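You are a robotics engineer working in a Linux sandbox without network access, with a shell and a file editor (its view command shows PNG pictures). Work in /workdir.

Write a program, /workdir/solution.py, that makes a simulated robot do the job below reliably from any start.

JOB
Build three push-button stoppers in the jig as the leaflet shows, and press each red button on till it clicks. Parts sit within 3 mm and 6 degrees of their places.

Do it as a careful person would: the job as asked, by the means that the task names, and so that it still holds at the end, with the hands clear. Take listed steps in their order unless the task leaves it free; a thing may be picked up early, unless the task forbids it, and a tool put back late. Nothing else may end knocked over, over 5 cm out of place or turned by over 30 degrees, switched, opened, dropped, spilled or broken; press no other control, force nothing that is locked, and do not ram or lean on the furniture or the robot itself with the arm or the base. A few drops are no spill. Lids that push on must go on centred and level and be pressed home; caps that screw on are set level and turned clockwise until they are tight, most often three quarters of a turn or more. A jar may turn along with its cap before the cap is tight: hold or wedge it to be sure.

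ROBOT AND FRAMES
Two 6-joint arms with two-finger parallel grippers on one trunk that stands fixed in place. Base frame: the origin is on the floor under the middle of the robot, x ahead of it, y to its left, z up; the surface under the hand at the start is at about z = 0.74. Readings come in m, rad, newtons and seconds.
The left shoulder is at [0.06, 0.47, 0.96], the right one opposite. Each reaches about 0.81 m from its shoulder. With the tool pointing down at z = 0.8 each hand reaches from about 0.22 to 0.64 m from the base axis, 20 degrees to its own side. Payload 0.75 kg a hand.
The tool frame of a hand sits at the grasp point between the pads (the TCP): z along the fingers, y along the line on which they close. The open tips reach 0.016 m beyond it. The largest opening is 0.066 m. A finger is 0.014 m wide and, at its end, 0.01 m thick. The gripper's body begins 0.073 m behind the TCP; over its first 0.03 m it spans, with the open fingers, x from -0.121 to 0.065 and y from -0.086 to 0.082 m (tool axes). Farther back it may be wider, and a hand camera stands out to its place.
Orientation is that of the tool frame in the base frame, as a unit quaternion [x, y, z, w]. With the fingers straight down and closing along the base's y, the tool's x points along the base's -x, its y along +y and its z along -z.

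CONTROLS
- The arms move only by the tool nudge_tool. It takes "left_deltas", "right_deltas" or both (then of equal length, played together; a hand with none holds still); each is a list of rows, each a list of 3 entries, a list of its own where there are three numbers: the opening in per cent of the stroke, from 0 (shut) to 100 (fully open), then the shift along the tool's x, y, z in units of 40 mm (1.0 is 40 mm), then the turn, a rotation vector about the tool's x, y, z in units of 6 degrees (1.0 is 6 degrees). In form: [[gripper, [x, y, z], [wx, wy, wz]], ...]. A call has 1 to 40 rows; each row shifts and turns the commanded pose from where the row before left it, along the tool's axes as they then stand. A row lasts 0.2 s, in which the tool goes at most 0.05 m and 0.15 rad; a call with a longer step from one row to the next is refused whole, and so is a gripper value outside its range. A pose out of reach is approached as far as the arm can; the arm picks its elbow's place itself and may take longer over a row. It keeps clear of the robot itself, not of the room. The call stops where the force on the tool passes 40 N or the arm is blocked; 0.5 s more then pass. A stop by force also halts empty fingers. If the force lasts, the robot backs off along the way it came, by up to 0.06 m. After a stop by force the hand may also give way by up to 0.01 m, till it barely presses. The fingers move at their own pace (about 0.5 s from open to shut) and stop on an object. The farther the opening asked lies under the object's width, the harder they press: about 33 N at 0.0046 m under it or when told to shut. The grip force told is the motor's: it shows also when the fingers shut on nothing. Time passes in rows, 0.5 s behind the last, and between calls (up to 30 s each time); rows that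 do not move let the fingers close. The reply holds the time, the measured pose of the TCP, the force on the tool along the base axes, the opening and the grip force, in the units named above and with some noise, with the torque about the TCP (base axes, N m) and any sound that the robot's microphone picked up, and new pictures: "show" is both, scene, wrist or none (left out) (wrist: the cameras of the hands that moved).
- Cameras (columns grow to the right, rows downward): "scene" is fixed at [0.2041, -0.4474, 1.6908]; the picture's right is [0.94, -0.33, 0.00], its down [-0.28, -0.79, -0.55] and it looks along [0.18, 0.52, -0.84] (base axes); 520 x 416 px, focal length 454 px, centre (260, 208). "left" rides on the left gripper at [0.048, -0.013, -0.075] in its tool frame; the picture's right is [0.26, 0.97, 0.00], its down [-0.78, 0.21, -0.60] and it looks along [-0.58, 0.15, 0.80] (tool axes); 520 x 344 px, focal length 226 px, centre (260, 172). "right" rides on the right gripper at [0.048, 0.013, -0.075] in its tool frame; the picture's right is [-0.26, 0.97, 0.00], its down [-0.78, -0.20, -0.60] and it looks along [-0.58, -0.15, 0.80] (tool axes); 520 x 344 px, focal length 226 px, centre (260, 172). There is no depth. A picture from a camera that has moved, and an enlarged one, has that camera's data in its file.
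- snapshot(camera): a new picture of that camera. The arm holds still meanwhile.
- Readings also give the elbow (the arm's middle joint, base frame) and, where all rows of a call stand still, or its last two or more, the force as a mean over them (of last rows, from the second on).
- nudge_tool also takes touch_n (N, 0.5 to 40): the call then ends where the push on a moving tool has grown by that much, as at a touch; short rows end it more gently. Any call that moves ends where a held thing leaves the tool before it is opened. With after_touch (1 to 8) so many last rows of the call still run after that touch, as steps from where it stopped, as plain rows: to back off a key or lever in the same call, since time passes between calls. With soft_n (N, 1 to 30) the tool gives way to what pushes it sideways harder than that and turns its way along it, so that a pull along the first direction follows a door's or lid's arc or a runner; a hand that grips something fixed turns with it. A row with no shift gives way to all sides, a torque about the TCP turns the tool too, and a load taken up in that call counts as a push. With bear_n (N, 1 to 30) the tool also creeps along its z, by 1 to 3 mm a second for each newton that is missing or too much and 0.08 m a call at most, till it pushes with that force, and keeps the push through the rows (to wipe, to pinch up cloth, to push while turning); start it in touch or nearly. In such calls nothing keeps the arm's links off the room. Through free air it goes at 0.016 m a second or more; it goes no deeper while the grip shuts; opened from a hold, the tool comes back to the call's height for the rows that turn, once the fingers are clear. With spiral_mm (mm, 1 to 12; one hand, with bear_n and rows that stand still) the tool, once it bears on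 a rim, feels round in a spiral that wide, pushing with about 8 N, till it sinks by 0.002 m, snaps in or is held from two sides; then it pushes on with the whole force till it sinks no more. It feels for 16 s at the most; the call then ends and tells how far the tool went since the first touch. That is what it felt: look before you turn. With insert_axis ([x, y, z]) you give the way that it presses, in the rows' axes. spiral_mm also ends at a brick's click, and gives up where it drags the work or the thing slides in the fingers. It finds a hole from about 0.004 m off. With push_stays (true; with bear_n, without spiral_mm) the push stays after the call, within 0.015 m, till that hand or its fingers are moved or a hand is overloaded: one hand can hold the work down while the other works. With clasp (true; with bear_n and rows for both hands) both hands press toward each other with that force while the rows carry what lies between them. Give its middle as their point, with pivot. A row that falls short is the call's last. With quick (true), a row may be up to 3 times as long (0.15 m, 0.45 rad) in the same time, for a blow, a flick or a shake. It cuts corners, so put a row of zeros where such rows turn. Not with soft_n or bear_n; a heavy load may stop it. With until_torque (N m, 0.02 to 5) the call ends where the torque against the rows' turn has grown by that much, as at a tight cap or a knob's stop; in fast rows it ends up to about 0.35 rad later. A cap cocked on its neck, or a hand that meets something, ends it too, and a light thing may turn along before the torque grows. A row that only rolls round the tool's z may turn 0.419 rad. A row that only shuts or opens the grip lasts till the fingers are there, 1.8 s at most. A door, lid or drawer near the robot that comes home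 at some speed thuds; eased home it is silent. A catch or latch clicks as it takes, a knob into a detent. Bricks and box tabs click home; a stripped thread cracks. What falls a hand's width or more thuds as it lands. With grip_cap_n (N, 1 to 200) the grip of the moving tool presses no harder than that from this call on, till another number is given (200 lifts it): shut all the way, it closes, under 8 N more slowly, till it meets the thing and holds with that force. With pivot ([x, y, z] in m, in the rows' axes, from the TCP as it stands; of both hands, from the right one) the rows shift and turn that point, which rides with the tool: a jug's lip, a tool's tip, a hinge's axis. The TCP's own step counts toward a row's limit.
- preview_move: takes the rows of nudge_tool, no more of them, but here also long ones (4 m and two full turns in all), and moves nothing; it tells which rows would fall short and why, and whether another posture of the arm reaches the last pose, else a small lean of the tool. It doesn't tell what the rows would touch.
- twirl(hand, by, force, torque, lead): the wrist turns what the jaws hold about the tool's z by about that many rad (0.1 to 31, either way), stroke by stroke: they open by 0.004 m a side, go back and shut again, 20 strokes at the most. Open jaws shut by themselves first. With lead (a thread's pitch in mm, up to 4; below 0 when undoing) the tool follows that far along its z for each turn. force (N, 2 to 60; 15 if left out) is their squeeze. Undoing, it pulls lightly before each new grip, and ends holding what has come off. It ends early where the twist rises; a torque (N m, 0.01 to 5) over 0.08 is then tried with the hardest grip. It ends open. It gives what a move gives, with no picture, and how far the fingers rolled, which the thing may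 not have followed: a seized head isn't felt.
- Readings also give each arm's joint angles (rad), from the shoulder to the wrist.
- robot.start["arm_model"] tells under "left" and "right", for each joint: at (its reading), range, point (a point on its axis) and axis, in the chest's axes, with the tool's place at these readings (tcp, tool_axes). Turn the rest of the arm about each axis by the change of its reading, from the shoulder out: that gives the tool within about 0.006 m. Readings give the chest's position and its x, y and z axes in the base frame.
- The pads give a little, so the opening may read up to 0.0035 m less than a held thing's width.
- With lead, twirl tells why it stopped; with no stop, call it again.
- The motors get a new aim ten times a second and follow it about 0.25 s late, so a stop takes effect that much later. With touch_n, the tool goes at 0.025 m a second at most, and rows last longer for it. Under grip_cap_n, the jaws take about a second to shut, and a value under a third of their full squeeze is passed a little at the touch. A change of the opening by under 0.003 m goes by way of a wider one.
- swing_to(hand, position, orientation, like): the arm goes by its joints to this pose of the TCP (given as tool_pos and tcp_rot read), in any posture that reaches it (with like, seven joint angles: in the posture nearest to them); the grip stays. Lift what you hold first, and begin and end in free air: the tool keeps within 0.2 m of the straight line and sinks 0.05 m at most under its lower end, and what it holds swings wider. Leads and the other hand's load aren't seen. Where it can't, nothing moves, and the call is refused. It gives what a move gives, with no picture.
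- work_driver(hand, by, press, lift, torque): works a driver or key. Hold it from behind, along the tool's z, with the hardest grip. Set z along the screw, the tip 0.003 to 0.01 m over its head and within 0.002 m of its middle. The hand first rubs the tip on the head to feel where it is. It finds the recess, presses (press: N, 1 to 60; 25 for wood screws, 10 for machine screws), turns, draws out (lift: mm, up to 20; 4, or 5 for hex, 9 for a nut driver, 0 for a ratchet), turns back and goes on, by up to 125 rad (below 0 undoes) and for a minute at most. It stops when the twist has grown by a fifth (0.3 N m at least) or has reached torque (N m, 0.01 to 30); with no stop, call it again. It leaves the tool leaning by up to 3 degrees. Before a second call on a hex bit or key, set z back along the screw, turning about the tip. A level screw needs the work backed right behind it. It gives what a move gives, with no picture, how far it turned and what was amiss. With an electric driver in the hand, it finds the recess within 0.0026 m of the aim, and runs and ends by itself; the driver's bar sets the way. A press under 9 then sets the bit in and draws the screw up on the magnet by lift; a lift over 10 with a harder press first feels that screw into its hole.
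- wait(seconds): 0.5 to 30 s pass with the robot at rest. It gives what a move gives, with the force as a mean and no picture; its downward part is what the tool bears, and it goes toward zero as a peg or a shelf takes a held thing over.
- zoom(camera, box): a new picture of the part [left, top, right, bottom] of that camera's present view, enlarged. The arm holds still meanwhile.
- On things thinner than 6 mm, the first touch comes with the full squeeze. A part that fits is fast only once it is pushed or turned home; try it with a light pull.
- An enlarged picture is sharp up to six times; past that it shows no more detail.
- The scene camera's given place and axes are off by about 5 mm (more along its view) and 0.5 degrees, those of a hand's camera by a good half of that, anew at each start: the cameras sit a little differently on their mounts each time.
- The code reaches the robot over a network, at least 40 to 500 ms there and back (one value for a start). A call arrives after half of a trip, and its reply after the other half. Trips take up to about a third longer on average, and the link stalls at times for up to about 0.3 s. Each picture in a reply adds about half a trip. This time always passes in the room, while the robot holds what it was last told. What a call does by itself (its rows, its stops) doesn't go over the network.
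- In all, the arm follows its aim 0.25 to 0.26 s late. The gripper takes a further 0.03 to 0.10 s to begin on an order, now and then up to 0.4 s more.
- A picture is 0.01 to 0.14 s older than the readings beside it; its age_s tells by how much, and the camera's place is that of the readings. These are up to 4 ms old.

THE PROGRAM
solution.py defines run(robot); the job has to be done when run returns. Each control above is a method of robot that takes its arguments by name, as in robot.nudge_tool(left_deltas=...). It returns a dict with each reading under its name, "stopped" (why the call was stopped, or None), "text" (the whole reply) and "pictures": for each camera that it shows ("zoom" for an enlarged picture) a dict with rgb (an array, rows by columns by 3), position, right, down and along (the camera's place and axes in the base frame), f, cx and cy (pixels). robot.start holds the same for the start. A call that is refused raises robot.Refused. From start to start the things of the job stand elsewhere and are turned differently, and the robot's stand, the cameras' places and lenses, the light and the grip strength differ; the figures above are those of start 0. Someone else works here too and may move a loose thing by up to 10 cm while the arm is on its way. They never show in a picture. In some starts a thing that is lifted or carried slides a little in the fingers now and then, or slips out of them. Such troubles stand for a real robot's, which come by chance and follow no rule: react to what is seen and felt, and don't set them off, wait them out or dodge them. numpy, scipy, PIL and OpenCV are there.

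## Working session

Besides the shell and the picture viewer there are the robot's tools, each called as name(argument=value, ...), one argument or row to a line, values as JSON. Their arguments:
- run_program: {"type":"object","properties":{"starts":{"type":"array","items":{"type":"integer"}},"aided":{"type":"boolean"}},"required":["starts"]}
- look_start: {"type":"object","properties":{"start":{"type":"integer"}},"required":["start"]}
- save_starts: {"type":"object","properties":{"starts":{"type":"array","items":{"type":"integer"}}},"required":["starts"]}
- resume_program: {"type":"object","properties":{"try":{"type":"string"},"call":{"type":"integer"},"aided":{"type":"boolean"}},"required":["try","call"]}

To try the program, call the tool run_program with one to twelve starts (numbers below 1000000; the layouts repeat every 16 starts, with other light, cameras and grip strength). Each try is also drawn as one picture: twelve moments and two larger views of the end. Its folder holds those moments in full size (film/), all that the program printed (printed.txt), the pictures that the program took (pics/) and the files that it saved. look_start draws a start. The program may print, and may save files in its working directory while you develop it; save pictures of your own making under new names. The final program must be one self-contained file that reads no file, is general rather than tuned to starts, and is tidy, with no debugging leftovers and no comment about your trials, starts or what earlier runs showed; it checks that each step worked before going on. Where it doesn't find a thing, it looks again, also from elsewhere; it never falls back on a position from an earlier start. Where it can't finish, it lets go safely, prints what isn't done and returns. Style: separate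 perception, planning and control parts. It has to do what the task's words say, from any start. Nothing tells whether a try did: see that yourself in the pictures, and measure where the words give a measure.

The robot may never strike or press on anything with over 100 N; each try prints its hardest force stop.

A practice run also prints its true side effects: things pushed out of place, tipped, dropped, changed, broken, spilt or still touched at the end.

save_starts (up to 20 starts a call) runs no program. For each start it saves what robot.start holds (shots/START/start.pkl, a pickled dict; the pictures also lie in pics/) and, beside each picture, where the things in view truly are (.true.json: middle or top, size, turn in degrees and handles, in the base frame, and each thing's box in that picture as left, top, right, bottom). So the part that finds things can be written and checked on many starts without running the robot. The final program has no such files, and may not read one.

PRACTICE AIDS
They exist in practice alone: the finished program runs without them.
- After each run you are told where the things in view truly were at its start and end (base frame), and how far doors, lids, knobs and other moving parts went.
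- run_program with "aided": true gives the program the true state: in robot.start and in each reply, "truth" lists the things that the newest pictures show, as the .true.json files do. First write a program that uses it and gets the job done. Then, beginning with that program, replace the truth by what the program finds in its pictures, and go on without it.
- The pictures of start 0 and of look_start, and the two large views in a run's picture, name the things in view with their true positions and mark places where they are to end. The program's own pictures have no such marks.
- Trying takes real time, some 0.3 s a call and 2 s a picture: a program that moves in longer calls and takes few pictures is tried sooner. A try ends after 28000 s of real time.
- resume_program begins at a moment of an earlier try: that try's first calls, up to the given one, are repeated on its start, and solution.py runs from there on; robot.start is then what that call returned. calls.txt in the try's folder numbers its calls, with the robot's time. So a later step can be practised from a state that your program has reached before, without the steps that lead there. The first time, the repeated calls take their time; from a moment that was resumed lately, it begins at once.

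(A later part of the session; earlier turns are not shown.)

```bash
cd /workdir; cat src/60_job.py
```

```text
ATTEMPTS = 8                                # at one part, before the job is given up
SWINGS = np.array([0, 50, -50, 25, -25]) * DEG          # turns of the hand, to look or to try from elsewhere

# Where a hand looks for the jig: ahead of the robot, and toward the hand's own side.
JIG_LOOKS = ((0.39, 0.12), (0.33, 0), (0.39, 0.24), (0.39, -0.04), (0.45, 0.12), (0.3, -0.05), (0.27, 0.12), (0.5, 0.2))


class Assembly:
    """The job: learns where things are, then fills the three nests part by part."""

    def __init__(self, robot):
        self.arms = {side: Arm(robot, side) for side in SIDES}
        self.stacks = [Stack(nest, nest) for nest in NESTS]
        self.parts, self.doubts, self.busy = [], [], None
        self.swings = cycle(SWINGS)

    # ---- getting about -----------------------------------------------------------

    def take_arm(self, side):
        """The arm of this side, with the other one out of its way."""
        if self.busy not in (None, self.arms[side]):
            self.busy.move(parking(self.busy.calibration))
        self.busy = self.arms[side]
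        return self.busy

    def nearer_side(self, place):
        return min(SIDES, key=lambda side: np.linalg.norm(self.arms[side].calibration.shoulder - place))

    # ---- learning where things are -----------------------------------------------

    def calibrate(self, side):
        """Finds the jig with this arm's camera, and from its nests how the arm truly stands."""
        arm, outward = self.take_arm(side), 1 if side == "left" else -1
        told = arm.calibration
        for yaw, (x, y) in product((75 * DEG, 50 * DEG), JIG_LOOKS):
            arm.calibration = told
            arm.move(within_reach(told, Pose(np.array([x, outward * y, 0.22]), hand_axes(-outward * yaw, -15 * DEG))))
            fingers = replace(arm.shoot(arm.pose.out(FINGERTIP), 34 * MM), opening=FULL_OPENING)
            sightings = sight_fingers(fingers, told)
            if not sightings:
                continue
            arm.calibration, shot = calibrate(told, sightings), arm.shoot()
            score, jig = find_jig(View(shot, arm.calibration))
            if score > 1:
                arm.calibration = arm.calibration.about(jig)
                if self.study_nests(arm, sightings + sight_nests(shot, arm.calibration, 8 * MM)):
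                    return
        raise Setback("the jig was not found")

    def study_nests(self, arm, sightings):
        """Refines a calibration by close views from several sides. Tells whether all nests bore it out."""
        arm.calibration, shots = calibrate(arm.calibration, sightings), []
        near = 1 if arm.side == "left" else -1
        for y, height, yaw, tilt in ((0.03, 0.15, -45, -10), (0.08, 0.1, 30, 0), (0.08, 0.09, -70, 5),
                                     (0, 0.1, 0, 20), (0.04, 0.1, 80, 0), (0, 0.14, -40, 10)):
            arm.move(lookout(arm.calibration, np.array([0, near * y, 0]), height, -near * yaw * DEG, tilt * DEG))
            shots.append(arm.shoot_at_rest())
            sightings += sight_nests(shots[-1], arm.calibration, 14 * MM)
            arm.calibration = calibrate(arm.calibration, sightings)
        sightings = [sighting for sighting in sightings if sighting.q is None]
        sightings += sum((sight_nests(shot, arm.calibration, 3 * MM) for shot in shots), [])
        arm.calibration = calibrate(arm.calibration, sightings)
        borne_out = [sighting.point for sighting in sightings if np.linalg.norm(sighting.miss(arm.calibration)) < 4]
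        return all(sum(np.allclose(point, nest) for point in borne_out) >= 2 for nest in NESTS)

    def sweep(self, swing):
        """Views that cover the whole bench, with the hand turned by swing from its heading."""
        views = []
        places = [np.array([x, y, 0]) for row, y in enumerate(np.linspace(-0.36, 0.42, 7))
                  for x in (-0.06, 0.16)[::(-1) ** row]]
        for side in sorted(SIDES, key=lambda side: self.arms[side] is not self.busy):
            arm = self.take_arm(side)
            for place in places:
                if self.nearer_side(place) == side:
                    yaw = heading(arm.calibration, place) + swing
                    arm.move(within_reach(arm.calibration, Pose(place + 0.21 * UP, hand_axes(yaw, -18 * DEG))))
                    views.append(arm.view())
        return views

    def look_closely(self, part, swing):
        """The part as a close view shows it, or None. A spring may have fallen over."""
        arm = self.take_arm(self.nearer_side(part.place))
        far = ramp(np.linalg.norm((arm.calibration.shoulder - part.place)[:2]), 0.55, 0.65)
        arm.move(lookout(arm.calibration, part.place, 100 * MM, (1 - far) * swing, far * 24 * DEG))
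        guesses = [part, replace(part, fallen=0.0)] if part.kind is SPRING else [part]
        return locate(arm.view(part.place + part.kind.shape.height / 2 * UP, 55 * MM), *guesses)

    def survey(self):
        """Lists the loose parts. Doubtful ones get a close look, and missing ones another sweep."""
        views = []
        for _ in range(2):
            swing = next(self.swings)
            views += self.sweep(swing)
            self.parts = []
            for score, kind, place in find_parts(views, *BENCH):
                part = Part(kind, place)
                if self.unfound(kind) and self.has_room(part) and score > 0.15:
                    if score < 0.45 or kind.shape.coiled:           # a spring's shadow looks much like the spring
                        part = self.look_closely(part, swing)
                    if part and self.has_room(part):
                        self.parts.append(part)
            if not any(self.unfound(kind) for kind in KINDS):
                return

    def has_room(self, part):
        return all(np.linalg.norm(other.place - part.place) > other.kind.shape.radius + part.kind.shape.radius
                   for other in self.parts)

    def lacking(self, kind):
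        return sum(kind not in stack.kinds for stack in self.stacks)

    def unfound(self, kind):
        return self.lacking(kind) - sum(part.kind is kind for part in self.parts)

    # ---- the job -----------------------------------------------------------------

    def advance(self, kind, swing):
        """Takes one part of this kind to its stack, or stands it where it is easier to get at."""
        calibrations = {side: arm.calibration for side, arm in self.arms.items()}
        way = Planner(calibrations, self.parts, self.stacks, swing).next_transfer(kind)
        confirmed = Handling(self.take_arm(way.side), way).carry_out()
        self.parts.remove(way.part)
        if not way.stack:
            part = self.look_closely(Part(kind, way.spot * [1, 1, 0]), 0)
            if not part or not part.upright:
                raise Setback(f"a {kind.name} does not stand where it was set down")
            self.parts.append(part)
            return
        way.stack.kinds.append(kind)
        if not confirmed:
            sign = "heard to click" if kind is BUTTON else "seen on its seat"
            self.doubts.append(f"a {kind.name} is in its nest, but was not {sign}")

    def persist(self, kind):
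        """Advances one part. After a setback it looks again; after a second it also holds the hand otherwise."""
        for attempt in range(ATTEMPTS):
            try:
                if attempt or not self.parts:
                    self.busy.come_clear()
                    self.survey()
                return self.advance(kind, SWINGS[max(attempt - 1, 0) % len(SWINGS)])
            except Setback as setback:
                print(f"Setback: {setback}.")
        raise Setback(f"{ATTEMPTS} attempts at a {kind.name} have failed")

    def build(self):
        for arm in self.arms.values():
            arm.anchor()
            arm.move(parking(arm.calibration))
        for side in SIDES:
            self.calibrate(side)
        for kind in KINDS:
            while self.lacking(kind):
                self.persist(kind)

    def retire(self):
        """Leaves the hands empty and clear of the work."""
        if self.busy:
            self.busy.come_clear()
            self.busy.move(parking(self.busy.calibration))

    def undone(self):
        return [f"the {kind.name} of {self.lacking(kind)} of the 3 stoppers"
                for kind in KINDS if self.lacking(kind)] + self.doubts


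def run(robot):
    assembly = Assembly(robot)
    for stage in (assembly.build, assembly.retire):
        try:
            stage()
        except Setback as setback:
            print(f"Stopped, as {setback}.")
    undone = assembly.undone()
    print("Not done: " + "; ".join(undone) + "." if undone else "All three stoppers are built and clicked.")
```

```bash
cd /workdir; cat src/55_handling.py src/50_control.py
```

```text
STROKE = 26 * MM                            # shorter strokes are thrown off by the joints' friction
BUTTON_LEAD = 0.9 * MM                      # toward the shoulder, since the arm gives way outward as it presses

# Where to try next when a part lands on the edge of its hole or on the stem's tip.
PECKS = [np.zeros(3)] * 2 + [turn(angle * DEG * UP) @ [radius * MM, 0, 0]
                             for radius, angles in ((1.8, (0, 180, 90, 270)), (3.3, (30, 210, 150, 330, 90, 270)))
                             for angle in angles]


class Handling:
    """Carries out one transfer, and checks each of its steps."""

    def __init__(self, arm, way):
        self.arm, self.way, self.kind = arm, way, way.part.kind
        self.held = None                    # the part's pose in the tool frame
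        self.resting = None                 # and, once it is let go, in the jig frame

    def carry_out(self):
        """Tells whether the part was found to be home. If it has not arrived at all, that is a setback."""
        self.arm.clicked = False
        taken = self.pick()
        origin = taken.out(self.held.place)
        try:
            self.arm.move(taken.moved(CARRY_HEIGHT * UP), rows=7)
            self.put()
        except Setback:
            if self.arm.holds(self.kind):
                self.put_back(origin)
                raise
            if not self.way.stack:
                raise
        self.arm.withdraw(CARRY_HEIGHT)
        return not self.way.stack or self.settle()

    # ---- taking up ---------------------------------------------------------------

    def find(self):
        """Finds the part anew from close by, and leaves the hand ready to come down on it."""
        arm, part, ready = self.arm, self.way.part, backed_off(self.way.pick, CARRY_HEIGHT)
        arm.grip = percent(approach_opening(self.kind))
        for pose in viewpoints(arm.calibration, ready, part.place, 100 * MM):
            arm.go(pose)
            found = locate(arm.view(part.place + self.kind.shape.height / 2 * UP, 55 * MM), part)
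            if found:
                break
        if (not found or np.linalg.norm(found.place - part.place) > 12 * MM
                or np.linalg.norm(turn_between(part.pose.axes, found.pose.axes)) > 21 * DEG):
            raise Setback(f"a {self.kind.name} is not where it was")
        if pose is not ready:
            arm.go(ready)
        return found

    def pick(self):
        """Grips the part where it is found. Gives the pose of the hand."""
        found = self.find()
        pose = found.pose @ self.way.part.pose.inverse() @ self.way.pick
        self.grasp(pose, found.pose)
        return pose

    def grasp(self, pose, part_pose):
        """Comes down to a pose around the part and grips it."""
        arm, kind = self.arm, self.kind
        arm.grip = percent(approach_opening(kind))
        arm.move(pose.moved(max(kind.shape.height + 6 * MM - kind.grip, STROKE) * UP))
        arm.plunge(pose)
        if arm.above(pose) > 4 * MM:
            raise Setback(f"the fingers did not get down around a {kind.name}")
        arm.shut()
        middle, axis = arm.pose.into(part_pose.out(kind.shape.height / 2 * UP)), part_pose.axes[:, 2] @ arm.pose.axes
        axis = unit(axis * [1, 0, 1]) * np.sign(self.way.put.axes[2] @ axis)       # a spring may go either end up
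        self.held = Pose(middle * [1, 0, 1] - kind.shape.height / 2 * axis, turn([0, np.arctan2(*axis[::2]), 0]))
        self.check_hold((MM, 0.7 * MM))

    def check_hold(self, doubt=(0.5 * MM, 2 * MM)):
        """Makes sure that the part is in the fingers, and sees where: it may have slid."""
        arm, shape = self.arm, self.kind.shape
        if not arm.holds(self.kind):
            raise Setback(f"there is no {self.kind.name} in the fingers")
        view = arm.view((arm.pose @ self.held).out(shape.height / 2 * UP),
                        max(shape.radius, shape.height / 2) + 14 * MM)
        fit = in_hand(view, self.kind, self.held, doubt)
        if fit.support > 0.45:
            self.held = fit.pose

    def lean(self):
        """Which way, and by what sine, the part leans when it is held over its place."""
        return (self.way.put @ self.held).axes[:, 2] * [1, 1, 0]

    def check_upright(self):
        if self.way.stack and np.linalg.norm(self.lean()) > np.sin(8 * DEG):
            raise Setback(f"a {self.kind.name} has turned in the fingers")

    # ---- setting down ------------------------------------------------------------

    def over(self, place, height):
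        """The pose of the hand that has the part's foot over a place at this height."""
        axes = self.way.put.axes
        return Pose(np.r_[place[:2], height] - axes @ self.held.place, axes)

    def lowest(self):
        """The height for letting go: as planned, unless the fingers would then be much lower than planned."""
        return max(self.way.spot[2], self.way.put.out(self.held.place)[2] - 3 * MM)

    def foot(self):
        return self.arm.pose.out(self.held.place)

    def entered(self):
        """Whether the part is past the point where it could have missed its place."""
        mark = max(self.kind.entry - 4.5 * MM, self.kind.seat + 4.5 * MM) if self.way.stack else 12 * MM
        return self.arm.clicked or self.foot()[2] < mark

    def descend(self, place):
        """Lowers the part. Tells whether it may be let go: a seal or a body must be well down the stem."""
        if not self.arm.clicked:
            self.arm.lower(self.over(place, self.lowest()))
        return self.kind not in (SEAL, BODY) or self.foot()[2] < self.kind.entry - 13 * MM

    def enter(self):
        """Brings the part down until it goes in, trying around its place."""
        arm, stack = self.arm, self.way.stack
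        depth = self.kind.entry - 9 * MM if stack else 0
        lead = BUTTON_LEAD * unit(arm.calibration.shoulder - self.way.spot) * (self.kind is BUTTON)
        for peck in PECKS:
            place = (stack.place if stack else self.way.spot) + lead + peck
            arm.go(self.over(place, CARRY_HEIGHT + 4 * MM))
            self.check_hold()
            self.check_upright()
            lean = self.lean()
            arm.plunge(self.over(place, max(depth, self.lowest())))
            self.check_hold()
            tipped = self.lean() - lean
            if stack and self.kind in (SEAL, BUTTON) and np.linalg.norm(tipped) > np.sin(5 * DEG):
                stack.place = stack.place - MM * unit(tipped)       # the stem tips a part away from itself
            if not self.entered():
                arm.pause()                 # under the arm's push it may have slipped in meanwhile
            if self.entered():
                self.check_upright()
                if self.descend(place):
                    return
        raise Setback(f"a {self.kind.name} does not go into its place")

    def put(self):
        if not (self.entered() and self.descend(self.way.spot)):
            self.enter()
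        self.let_go()

    def let_go(self):
        """Opens the fingers. If they jam inside the body's cup, they narrow again so as not to lift it."""
        opening = self.kind.width + {BODY: 8, SPRING: 13}.get(self.kind, 5) * MM
        self.arm.open(opening)
        if self.kind is SPRING and self.arm.opening < opening - 4 * MM:
            self.arm.open(self.kind.width + MM)

    def put_back(self, origin):
        """Sets the part down where it came from."""
        self.arm.move(self.over(self.foot(), CARRY_HEIGHT + 4 * MM))
        self.way = replace(self.way, put=self.way.pick, spot=origin, stack=None)
        self.put()

    # ---- seeing it home ----------------------------------------------------------

    def settle(self):
        """Presses a button on, or takes hold of a part anew, until it is home. Tells whether it is."""
        for remedy in [self.press, self.reseat] * 2 + [self.press] if self.kind is BUTTON else [self.reseat] * 2:
            if self.is_home():
                return True
            try:
                remedy()
            except Setback as setback:
                print(f"Could not set a {self.kind.name} right, as {setback}.")
            self.arm.come_clear()
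        return self.is_home()

    def is_home(self):
        """A button is home once it has clicked; the other parts must be seen on their seats."""
        kind, stack = self.kind, self.way.stack
        if kind is BUTTON and self.arm.clicked:
            return True
        self.resting = self.inspect()
        if kind is VALVE:                   # the later parts have to meet its stem
            stack.place = (stack.nest + self.resting.out(VALVE.shape.height * UP) * [1, 1, 0]) / 2
        return kind is not BUTTON and seated(kind, self.resting, stack)

    def reseat(self):
        foot = self.resting.place
        self.grasp(self.way.put.moved(foot - self.way.spot), Pose(foot))
        self.put()

    def inspect(self):
        """The pose of the part in its stack, seen from other sides if need be."""
        arm, stack = self.arm, self.way.stack
        arm.grip = percent(FULL_OPENING)
        above = within_reach(arm.calibration, backed_off(self.way.put, 115 * MM))
        for pose in viewpoints(arm.calibration, above, stack.nest + 30 * MM * UP, 125 * MM):
            arm.go(pose)
            found = in_stack(arm.view(stack.nest + 40 * MM * UP, 45 * MM), self.kind, stack)
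            if found:
                return found
        raise Setback(f"no {self.kind.name} has arrived in the nest")

    def press(self):
        """Presses the button with the shut fingers' lowest corner, harder each time, until it clicks."""
        arm, axes = self.arm, self.way.put.axes
        corner = FINGERTIP + [PAD_MIDDLE + PAD_HALF * np.clip(-axes[2, 0] / 0.1, -1, 1), 0, 0]
        top = Pose(self.way.stack.place + (BUTTON.seat + BUTTON.shape.height) * UP - axes @ corner, axes)
        arm.shut()
        arm.move(top.moved(STROKE * UP))
        for depth in np.array([5, 11, 19, 28]) * MM:
            if not arm.clicked:
                arm.move(top.moved(-depth * UP), rows=4)
        arm.move(top.moved(STROKE * UP))


# ======================================================================================
# Control
# ======================================================================================

GRIP_FORCE = 28                             # newtons
SLACK = np.array([1, 5, 5, 10, 10, 10]) / 1000          # joints nearer than this to their goal get a lesser push


def percent(opening):
    return float(min(100, 100 * opening / FULL_OPENING))


class Arm:
    """Drives one arm to true poses in the jig frame, making up for its soft joints."""

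    def __init__(self, robot, side):
        self.robot, self.side = robot, side
        self.calibration = Calibration.as_told(robot.start, side)
        self.chain = self.calibration.chain
        self.grip, self.clicked = 100.0, False
        self.listen(robot.start)
        self.aim = self.q                   # the commanded joint angles

    def listen(self, reply):
        self.q, self.opening = self.chain.read(reply), reply[self.side + "_grip_width"]
        if reply.get("stopped"):
            self.aim = self.q
            raise Setback(f"the {self.side} arm {reply['stopped']}")

    def ask(self, control, **arguments):
        try:
            reply = control(**arguments)
        except self.robot.Refused as refusal:
            raise Setback(f"the robot refused a call for its {self.side} arm: {refusal}") from None
        self.clicked |= "snap" in (reply.get("heard") or "")
        return reply

    def order(self, control, **arguments):
        self.listen(self.ask(control, **arguments))

    def pause(self):
        """Reads the joints anew after a moment at rest."""
        self.order(self.robot.wait, seconds=0.5)

    def holds(self, kind):
        return self.grip == 0 and -5 * MM < self.opening - kind.width < 1.5 * MM

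    @property
    def pose(self):
        return self.calibration.tool(self.q)

    def above(self, pose):
        return self.pose.place[2] - pose.place[2]

    def sag(self, q):
        """How far each joint hangs from its command under the arm's weight."""
        tool, points, lines = self.chain.unfold(q)
        levers = -np.cross(lines, points[PITCH] + 0.1 * tool.axes[:, 2] - points)[:, 2]
        return np.array([0, 0.0415, 0.034, 0.05, 0.055, 0]) * levers

    def friction(self, q):
        """How far each joint stays behind a command that drags it."""
        return np.array([0.005, 0.58 * abs(self.sag(q)[SHOULDER]), 0.0075, 0.002, 0.002, 0.004])

    def play(self, poses, **options):
        """Sends the commanded pose through these poses, one row each."""
        poses, rows = [self.chain.forward(self.aim)] + poses, []
        for before, after in zip(poses, poses[1:]):
            step = before.inverse() @ after
            rows.append([self.grip, (step.place / (40 * MM)).tolist(),
                         (turn_between(np.eye(3), step.axes) / (6 * DEG)).tolist()])
        for first in range(0, len(rows), 40):
            self.order(self.robot.nudge_tool, **{self.side + "_deltas": rows[first:first + 40]}, **options)

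    def send(self, aim, rows=None):
        """Moves the command to these joint angles, the tool in a straight line, easing in and out."""
        start, end = self.chain.forward(self.aim), self.chain.forward(aim)
        rows = rows or 2 + int(max(np.linalg.norm(end.place - start.place) / (25 * MM),
                                   np.abs(aim - self.aim)[[WAIST, FOREARM, PITCH, ROLL]].sum() / 0.08))
        shares = (1 - np.cos(np.linspace(0, np.pi, rows + 1)[1:])) / 2
        self.play([Pose(start.place + share * (end.place - start.place),
                        self.chain.forward(self.aim + share * (aim - self.aim)).axes) for share in shares])
        self.aim = aim

    def anchor(self):
        """Sets the command outright: rows only add to it, and the robot may have reset it."""
        pose = self.chain.forward(self.aim)
        self.order(self.robot.swing_to, hand=self.side, position=pose.place.tolist(),
                   orientation=Rotation.from_matrix(pose.axes).as_quat().tolist(),
                   like=np.insert(self.aim, 2, 0).tolist())

    def command(self, pose, goal):
        """The joint command that brings the tool to a pose while friction drags against its way to a goal."""
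        q, way = self.calibration.joints(pose), self.calibration.joints(goal) - self.q
        return q - self.sag(q) + self.friction(q) * np.clip(way / SLACK, -1, 1)

    def move(self, pose, rows=None):
        self.send(self.command(pose, pose), rows)

    def go(self, pose):
        """Moves to a pose in free air and anchors the command there."""
        self.move(pose)
        self.anchor()

    def plunge(self, pose):
        """Lines up over a pose and goes down to it in one stroke, which runs truer than small steps."""
        self.send(self.command(pose.moved(self.above(pose) * UP), pose), rows=2)
        self.move(pose, rows=4 + int(self.above(pose) / (20 * MM)))

    def lower(self, pose, stride=16 * MM):
        """Goes on down to a pose by strides, and no farther than one stride into anything it meets."""
        drop = self.above(pose)
        for left in np.linspace(drop, 0, 1 + max(0, int(np.ceil((drop - 2 * MM) / stride))))[1:]:
            self.move(pose.moved(left * UP), rows=3)
            if self.above(pose) > left + 4 * MM:
                return

    def withdraw(self, height):
        """Draws the hand back along its fingers until their tips are at least this high."""
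        if self.pose.out(FINGERTIP)[2] < height:
            self.move(backed_off(self.pose, height))

    def come_clear(self):
        """Lets go of whatever is between the fingers, where it stands, and lifts the hand clear."""
        if self.grip == 0:
            self.open(self.opening + 8 * MM)
        self.withdraw(CARRY_HEIGHT)
        self.open(FULL_OPENING)
        self.aim = self.q - self.sag(self.q)
        self.anchor()

    def ease(self, rows, **options):
        """Takes the push off the joints, so that the hand neither creeps on nor drops when it lets go."""
        aim = self.q - self.sag(self.q)
        self.play([self.chain.forward(aim)] * rows, **options)
        self.aim = aim

    def open(self, opening):
        if self.grip == 0:
            self.ease(2)
        self.grip = percent(opening)
        self.play([self.chain.forward(self.aim)] * 3)

    def shut(self):
        self.grip = 0.0
        self.ease(7, grip_cap_n=GRIP_FORCE)

    def shoot(self, point=None, radius=None):
        """The camera's whole picture, or an enlarged one of what lies within a radius of a point."""
        if point is None:
            reply = self.ask(self.robot.snapshot, camera=self.side)
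        else:
            whole = self.robot.start["pictures"][self.side]
            size, local = np.array(whole["rgb"].shape[1::-1]), (self.pose @ self.calibration.eye).into(point)
            half = size / 2 * min(1, 2 * radius * whole["f"] / local[2] / size[1])
            centre = np.clip(whole["f"] * local[:2] / local[2] + size / 2, half, size - half)
            box = np.r_[centre - half, centre + half].round().tolist()
            reply = self.ask(self.robot.zoom, camera=self.side, box=box)
        return Shot(next(iter(reply["pictures"].values())), self.q, self.opening)

    def shoot_at_rest(self):
        """The camera's whole picture, taken anew if the arm was still settling from a long move."""
        for _ in range(3):
            shot, before = self.shoot(), self.pose
            self.pause()
            if np.linalg.norm(self.pose.place - before.place) < 0.5 * MM:
                break
        return shot

    def view(self, point=None, radius=None):
        return View(self.shoot(point, radius), self.calibration)
```

```bash
cd /workdir; cat src/00_head.py src/10_things.py src/40_planning.py
```

```text
"""Builds three push-button stoppers in the jig, in the leaflet's order.

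The file has five parts: the things, the robot's geometry, perception, planning and control.
Lengths are in metres and angles in radians. Places are given in the jig frame: its origin
lies on the table under the middle nest, y runs along the nests and z points up.
"""
from dataclasses import dataclass, field, replace
from itertools import combinations, cycle, permutations, product

import cv2
import numpy as np
from scipy.ndimage import maximum_filter
from scipy.optimize import least_squares
from scipy.spatial.transform import Rotation

MM = 0.001
DEG = np.pi / 180
UP = np.array([0.0, 0.0, 1.0])
SIDES = ("left", "right")


class Setback(Exception):
    """A step did not come out as planned; the caller may look again and retry."""


# ======================================================================================
# The things
# ======================================================================================

@dataclass(frozen=True)
class Shape:
    """A solid of revolution about z, in millimetres.

    rims: the sharp circles as (radius, height), the plainest first.
    walls: the upright walls whose flanks show, as (radius, bottom, top).
    rings: the matter that blocks the view, as (inner radius, outer radius, bottom, top).
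    coiled: it is wound of wire, so that its rims only tell which way its edges run.
    """
    rims: tuple
    walls: tuple
    rings: tuple
    coiled: bool = False

    @property
    def radius(self):
        return max(ring[1] for ring in self.rings) * MM

    @property
    def height(self):
        return max(ring[3] for ring in self.rings) * MM


NEST = Shape(rims=((34, 30.5), (27.4, 30.5), (25.5, 28.5), (34, 8)), walls=((34, 8, 30.5),),
             rings=((27.4, 34, 28.5, 30.5), (25.5, 34, 0, 28.5)))
NESTS = np.array([[0, -85, 0], [0, 0, 0], [0, 85, 0]]) * MM
PLATE = np.array([45, 140]) * MM            # half the jig plate's size
BENCH = np.array([[-143, -425], [320, 530]]) * MM       # the corners of this job's part of the table


def ramp(values, start, end):
    return np.clip((values - start) / (end - start), 0, 1)


def red(r, g, b):
    return ramp((r - g - abs(g - b)) / (r + 1), 0.05, 0.25)


def blue(r, g, b):
    return ramp((b - r) / (b + 1), 0.15, 0.35) * ramp((b - g) / (b + 1), -0.1, 0.05)


def black(r, g, b):
    return ramp(np.maximum(r, g), 85, 45)


def grey(r, g, b):
    return ramp(np.ptp([r, g, b], axis=0) / (np.max([r, g, b], axis=0) + 30), 0.4, 0.25)


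def white(r, g, b):
    return grey(r, g, b) * ramp(g, 70, 110)


@dataclass(frozen=True, eq=False)
class Kind:
    """One of a stopper's five parts."""
    name: str
    shape: Shape
    colour: callable                        # how well a pixel suits the part, from 0 to 1
    face: tuple                             # the ring that shows this colour: two radii and a height, in mm
    width: float                            # across, where it is gripped
    grip: float                             # the height of the fingers' lowest corner over its foot
    entry: float                            # the height of its foot where it meets the nest or the stem,
    release: float                          # to which it is lowered,
    seat: float                             # and where it belongs


VALVE = Kind("valve", Shape(rims=((20.5, 3), (4, 3), (2.8, 50.7), (4, 49.5)), walls=((4, 3, 49.5),),
                            rings=((0, 20.5, 0, 3), (0, 4, 3, 49.5), (0, 2.8, 49.5, 50.7))),
             white, (5, 18, 3), *np.array([8, 24, 16, 13, 13.6]) * MM)
SEAL = Kind("seal", Shape(rims=((22.5, 3), (22.5, 0), (8.5, 3), (8.5, 11.2), (4.5, 11.2)), walls=((8.5, 3, 11.2),),
                          rings=((4.5, 22.5, 0, 3), (4.5, 8.5, 3, 11.2))),
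            blue, (10, 20, 3), *np.array([17, 4.3, 64.3, 26, 18.4]) * MM)
BODY = Kind("body", Shape(rims=((29, 38.3), (27.5, 39.8), (20.5, 39.8), (29, 27.3), (24.6, 0)),
                          walls=((29, 27.3, 38.3), (24.6, 0, 27.3)),
                          rings=((20.5, 29, 27.3, 38.3), (20.5, 27.5, 38.3, 39.8), (20.5, 24.6, 0, 27.3),
                                 (4.5, 20.5, 0, 13))),
            black, (8, 19, 38.3), *np.array([58, 22, 57, 22, 21.2]) * MM)
SPRING = Kind("spring", Shape(rims=tuple(product((7.3, 6.5), np.linspace(0.8, 20.4, 9))), walls=((7.5, 1, 20),),
                              rings=((6.5, 7.3, 0, 21),), coiled=True),
              grey, (0, 7, 11), *np.array([16, 12.5, 64.3, 54.8, 35]) * MM)
BUTTON = Kind("button", Shape(rims=((16.5, 10.5), (15, 12), (16.5, 0)), walls=((16.5, 0, 10.5),),
                              rings=((0, 16.5, 0, 10.5), (0, 15, 10.5, 12))),
              red, (0, 15, 10.5), *np.array([33, 4.8, 62, 53, 58]) * MM)
KINDS = (VALVE, SEAL, BODY, SPRING, BUTTON)             # in the leaflet's order


@dataclass(eq=False)
class Part:
    """A loose part: the place on the table under its middle and, if it has fallen over, its axis' heading."""
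    kind: Kind
    place: np.ndarray
    fallen: float = None

    @property
    def upright(self):
        return self.fallen is None

    @property
    def radius(self):
        """Of the circle that it takes up on the table."""
        return np.hypot(self.kind.shape.radius, 0 if self.upright else self.kind.shape.height / 2)

    @property
    def pose(self):
        """The frame of its shape."""
        if self.upright:
            return Pose(self.place)
        shape, axes = self.kind.shape, turn(self.fallen * UP) @ turn([0, 90 * DEG, 0])
        return Pose(self.place + shape.radius * UP - shape.height / 2 * axes[:, 2], axes)


@dataclass(eq=False)
class Stack:
    """A nest, the line that its parts go on, and the parts that are in it."""
    nest: np.ndarray
    place: np.ndarray
    kinds: list = field(default_factory=list)

    @property
    def height(self):
        return max([NEST.height] + [kind.seat + kind.shape.height for kind in self.kinds])




# ======================================================================================
# Planning
# ======================================================================================

TILTS = np.array([0, 5, -5, 10, -10, 15, -15, 20, 24, 28, 32, 36, 42, 48]) * DEG
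YAWS = np.arange(-90, 91, 15) * DEG
PAD_MIDDLE, PAD_HALF = 2 * MM, 7 * MM       # a pad's middle along the tool's x, and half its width
CARRY_HEIGHT = 82 * MM                      # clears the finished stoppers
SPARE_OPENING = 16 * MM
RELAY_COST = 8
FALLEN_GRIP = 3 * MM                        # a fallen spring is gripped this low
# The hand's tilts for taking a fallen spring and for letting it go. The last two only move it to where there is room.
RIGHTING_TILTS = np.array([(-30, 50), (-30, 42), (-20, 50), (50, -30), (42, -30), (50, -20), (0, 0), (20, 20)]) * DEG


def hand_axes(yaw, tilt):
    """Fingers down, closing across the heading yaw, and leaning toward it by tilt."""
    return turn(yaw * UP) @ turn([0, -tilt, 0]) @ np.diag([-1.0, 1.0, -1.0])


def heading(calibration, place):
    offset = place - calibration.shoulder
    return np.arctan2(offset[1], offset[0])


def grasp_pose(kind, foot, yaw, tilt):
    """The pose of a hand that grips an upright part standing at foot."""
    axes, lean = hand_axes(yaw, tilt), np.sin(tilt)
    crossing = FINGERTIP + [PAD_MIDDLE + 6 * MM * lean, 0, 0]       # where the part's axis leaves the pads
    rise = (PAD_HALF - 6 * MM * abs(lean)) * abs(lean)              # of that point over their lowest corner
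    return Pose(foot + (kind.grip + rise) * UP - axes @ crossing, axes)


def backed_off(pose, height):
    """The pose drawn back along the fingers until their tips are at this height."""
    fingers = pose.axes[:, 2]
    return pose.moved(fingers * (height - pose.out(FINGERTIP)[2]) / fingers[2])


def approach_opening(kind):
    return min(kind.width + SPARE_OPENING, FULL_OPENING)


def hand_hull(opening):
    """Points on the outside of the fingers and of the gripper's body."""
    ends = [[(x, side * (opening / 2 + y), z) for x in np.linspace(far, near, 4) for y in (0, thick / 2, thick)
             for side in (-1, 1)]
            for z, far, near, thick in np.array([(16, -7, 11, 10), (-4, -7, 13, 11), (-62, -17, 24, 38)]) * MM]
    body = [(x, y, -73) for x, y in product(np.linspace(-121, 65, 12), np.linspace(-86, 86, 11))
            if abs(x) < 40 or abs(y) < 40] + list(product([65], [-35, 0, 35], [-88, -103, -125, -150]))
    return np.vstack([*np.linspace(ends[0], ends[1], 3), *np.linspace(ends[1], ends[2], 6), np.array(body) * MM])


def strain(calibration, pose):
    """How awkward a pose is for the arm: 0 at ease, infinite out of reach."""
    if not 0.2 < np.linalg.norm(calibration.chain.wrist(calibration.base.inverse() @ pose)) < 0.602:
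        return np.inf
    q = calibration.joints(pose)
    if q[SHOULDER] > 1.18 or not 0.3 < q[PITCH] < 2.1 or abs(q[FOREARM]) > 1.2 or abs(q[ROLL]) > 2.6:
        return np.inf
    return 1.5 * ramp(q[ELBOW], 0.8, 0.42) ** 2 + ramp(q[PITCH], 0.5, 0.3) ** 2 + q[FOREARM] ** 2


def within_reach(calibration, pose):
    """The pose, drawn toward a comfortable distance from the shoulder as far as is needed."""
    outward = (pose.place - calibration.shoulder) * [1, 1, 0]
    for share in np.linspace(0, 1, 20):
        drawn = pose.moved(share * (0.35 * unit(outward) - outward))
        if strain(calibration, drawn) < 1:
            return drawn
    raise Setback("a pose is out of reach")


def lookout(calibration, place, height, yaw, tilt):
    """A pose in reach from which the camera sees a place ahead of the fingertips; yaw is from its heading."""
    pose = Pose(place, hand_axes(heading(calibration, place) + yaw, tilt))
    return within_reach(calibration, backed_off(pose, height))


def viewpoints(calibration, first, place, height):
    """Poses for looking at a place: the given one, then two from which glare and shadows fall otherwise."""
    yield first
    for yaw, tilt in ((60 * DEG, 0), (-60 * DEG, 20 * DEG)):
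        yield lookout(calibration, place, height, yaw, tilt)


def parking(calibration):
    """High up and to the side, out of the other arm's way."""
    outward = np.sign(calibration.chain.points[SHOULDER][1]) * 10 * DEG
    place = calibration.shoulder + turn(outward * UP) @ [0.24, 0, 0.03]
    return Pose(place, hand_axes(outward, -20 * DEG))


@dataclass(frozen=True)
class Transfer:
    """One arm takes a part to a stack or, without one, to a spot from where it is easier to go on."""
    cost: float
    side: str
    part: Part
    pick: Pose
    put: Pose
    spot: np.ndarray
    stack: Stack = None


class Planner:
    """Chooses the next transfer for the table as it now stands, the hand turned by about swing from its heading."""

    def __init__(self, calibrations, parts, stacks, swing=0):
        self.calibrations, self.parts, self.stacks, self.swing = calibrations, parts, stacks, swing
        self.known = {}

    def room(self, side, points, beside):
        """How far points stay from the robot's own base and from every thing but the one they are beside."""
        things = np.array([(*part.place[:2], part.radius, part.kind.shape.height)
                           for part in self.parts if part is not beside]
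                          + [(*stack.nest[:2], NEST.radius, stack.height)
                             for stack in self.stacks if stack is not beside])
        across = np.linalg.norm(points[:, None, :2] - things[:, :2], axis=2) - things[:, 2]
        plate = np.max(np.c_[np.abs(points[:, :2]) - PLATE, points[:, 2] - 8 * MM], axis=1)
        slab = np.max(self.calibrations[side].base.into(points)[:, ::2] - BASE_CORNER, axis=1)
        return min(np.maximum(across, points[:, None, 2] - things[:, 3]).min(), plate.min(), slab.min())

    def easiest(self, side, kind, foot, tilt, yaws, beside):
        """The cost and the pose of the best grasp with this tilt and one of the yaws, given as (cost, yaw)."""
        calibration, hull, options = self.calibrations[side], hand_hull(approach_opening(kind)), []
        for cost, yaw in yaws:
            pose = grasp_pose(kind, foot, yaw, tilt)
            room = self.room(side, pose.out(hull), beside)
            if room > 0 and self.room(side, backed_off(pose, CARRY_HEIGHT).out(hull), beside) > 0:
                options.append((cost + (tilt / 0.35) ** 2 + 6 * ramp(room, 12 * MM, 0) ** 2, pose))
        best = np.inf, None
        for cost, pose in sorted(options, key=lambda option: option[0]):
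            if cost < best[0]:
                cost += strain(calibration, pose)
            if cost < best[0]:
                cost += max(strain(calibration, pose.moved((CARRY_HEIGHT - foot[2]) * UP)),
                            strain(calibration, backed_off(pose, CARRY_HEIGHT)))
            best = min(best, (cost, pose), key=lambda option: option[0])
        return best

    def grasp(self, side, kind, foot, tilt, beside):
        """The cost and the pose of the best way to hold an upright part at foot with this tilt."""
        key = side, tuple(foot), tilt, id(beside)
            yaws = zip(0.3 * (YAWS - self.swing) ** 2, heading(self.calibrations[side], foot) + YAWS)
            self.known[key] = self.easiest(side, kind, foot, tilt, yaws, beside)

    def transfer(self, side, part, spot, stack=None):
        """The cheapest way for this arm to take a part to a spot; the part keeps its tilt in the hand."""
        best = Transfer(np.inf, side, part, None, None, spot, stack)
        for tilt in TILTS:
            if 2 * (tilt / 0.35) ** 2 < best.cost:
                put_cost, put = self.grasp(side, part.kind, spot, tilt, stack or part)
                pick_cost, pick = self.grasp(side, part.kind, part.place, tilt, part)
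                if pick_cost + put_cost < best.cost:
                    best = replace(best, cost=pick_cost + put_cost, pick=pick, put=put)
        return best

    def direct(self, part, stack):
        spot = stack.place + part.kind.release * UP
        return min((self.transfer(side, part, spot, stack) for side in SIDES), key=lambda way: way.cost)

    def free_spots(self, part):
        """Spots with room for a part and the fingers, those easiest for both arms first."""
        shoulders = np.array([calibration.shoulder for calibration in self.calibrations.values()])
        spots = [np.array([x, y, 0]) for x, y in product(np.arange(-0.1, 0.2, 0.015), np.arange(-0.3, 0.3, 0.015))]
        spots = [spot for spot in spots if self.room(SIDES[0], spot[None], part) > part.kind.shape.radius + 12 * MM]
        return sorted(spots, key=lambda spot: np.linalg.norm(shoulders - spot, axis=1).max())

    def relay(self, part, stack):
        """The first half of a way by both arms."""
        ways = []
        for spot, (first, second) in product(self.free_spots(part)[:36:3], (SIDES, SIDES[::-1])):
            way = self.transfer(first, part, spot)
            if way.cost < np.inf:
                onward = self.transfer(second, Part(part.kind, spot), stack.place + part.kind.release * UP, stack)
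                ways.append(replace(way, cost=way.cost + onward.cost))
        return min(ways, key=lambda way: way.cost, default=None)

    def righting(self, part):
        """Stands a fallen part up: the hand grips across it tilted one way, and lets go tilted the other way."""
        kind, spots, ways = replace(part.kind, grip=FALLEN_GRIP), self.free_spots(part)[:200:8], []
        across = [(30 * skew ** 2, part.fallen + end + skew)
                  for end, skew in product((0, np.pi), np.arange(-24, 25, 8) * DEG)]
        for side, (pick_tilt, put_tilt) in product(SIDES, RIGHTING_TILTS):
            pick_cost, pick = self.easiest(side, kind, part.place, pick_tilt, across, part)
            lean = 90 * DEG - abs(put_tilt - pick_tilt)             # is left to it, and it rocks upright by itself
            for spot in spots if pick else ():
                put_cost, put = self.grasp(side, kind, spot, put_tilt, part)
                ways.append(Transfer(pick_cost + put_cost + 60 * lean ** 2, side, part, pick, put,
                                     spot + kind.shape.radius * np.sin(lean) * UP))
        return min(ways, key=lambda way: way.cost, default=None)

    def delivery(self, parts, stacks):
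        """The easiest transfer of the best way to share these parts out among these stacks."""
        count = min(len(parts), len(stacks))
        plan = min(([self.direct(part, stack) for part, stack in zip(some, order)]
                    for some in combinations(parts, count) for order in permutations(stacks, count)),
                   key=lambda ways: sum(min(way.cost, RELAY_COST) for way in ways))
        way = min(plan, key=lambda way: way.cost)
        if way.cost > RELAY_COST:
            relay = self.relay(way.part, way.stack)
            return relay if relay and relay.cost + RELAY_COST / 2 < way.cost else way
        return way

    def next_transfer(self, kind):
        parts = [part for part in self.parts if part.kind is kind]
        if not parts:
            raise Setback(f"no loose {kind.name} was found")
        upright = [part for part in parts if part.upright]
        way = (self.delivery(upright, [stack for stack in self.stacks if kind not in stack.kinds]) if upright
               else self.righting(parts[0]))
        if not way or way.cost == np.inf:
            raise Setback(f"no arm can get at a {kind.name}")
        return way
```

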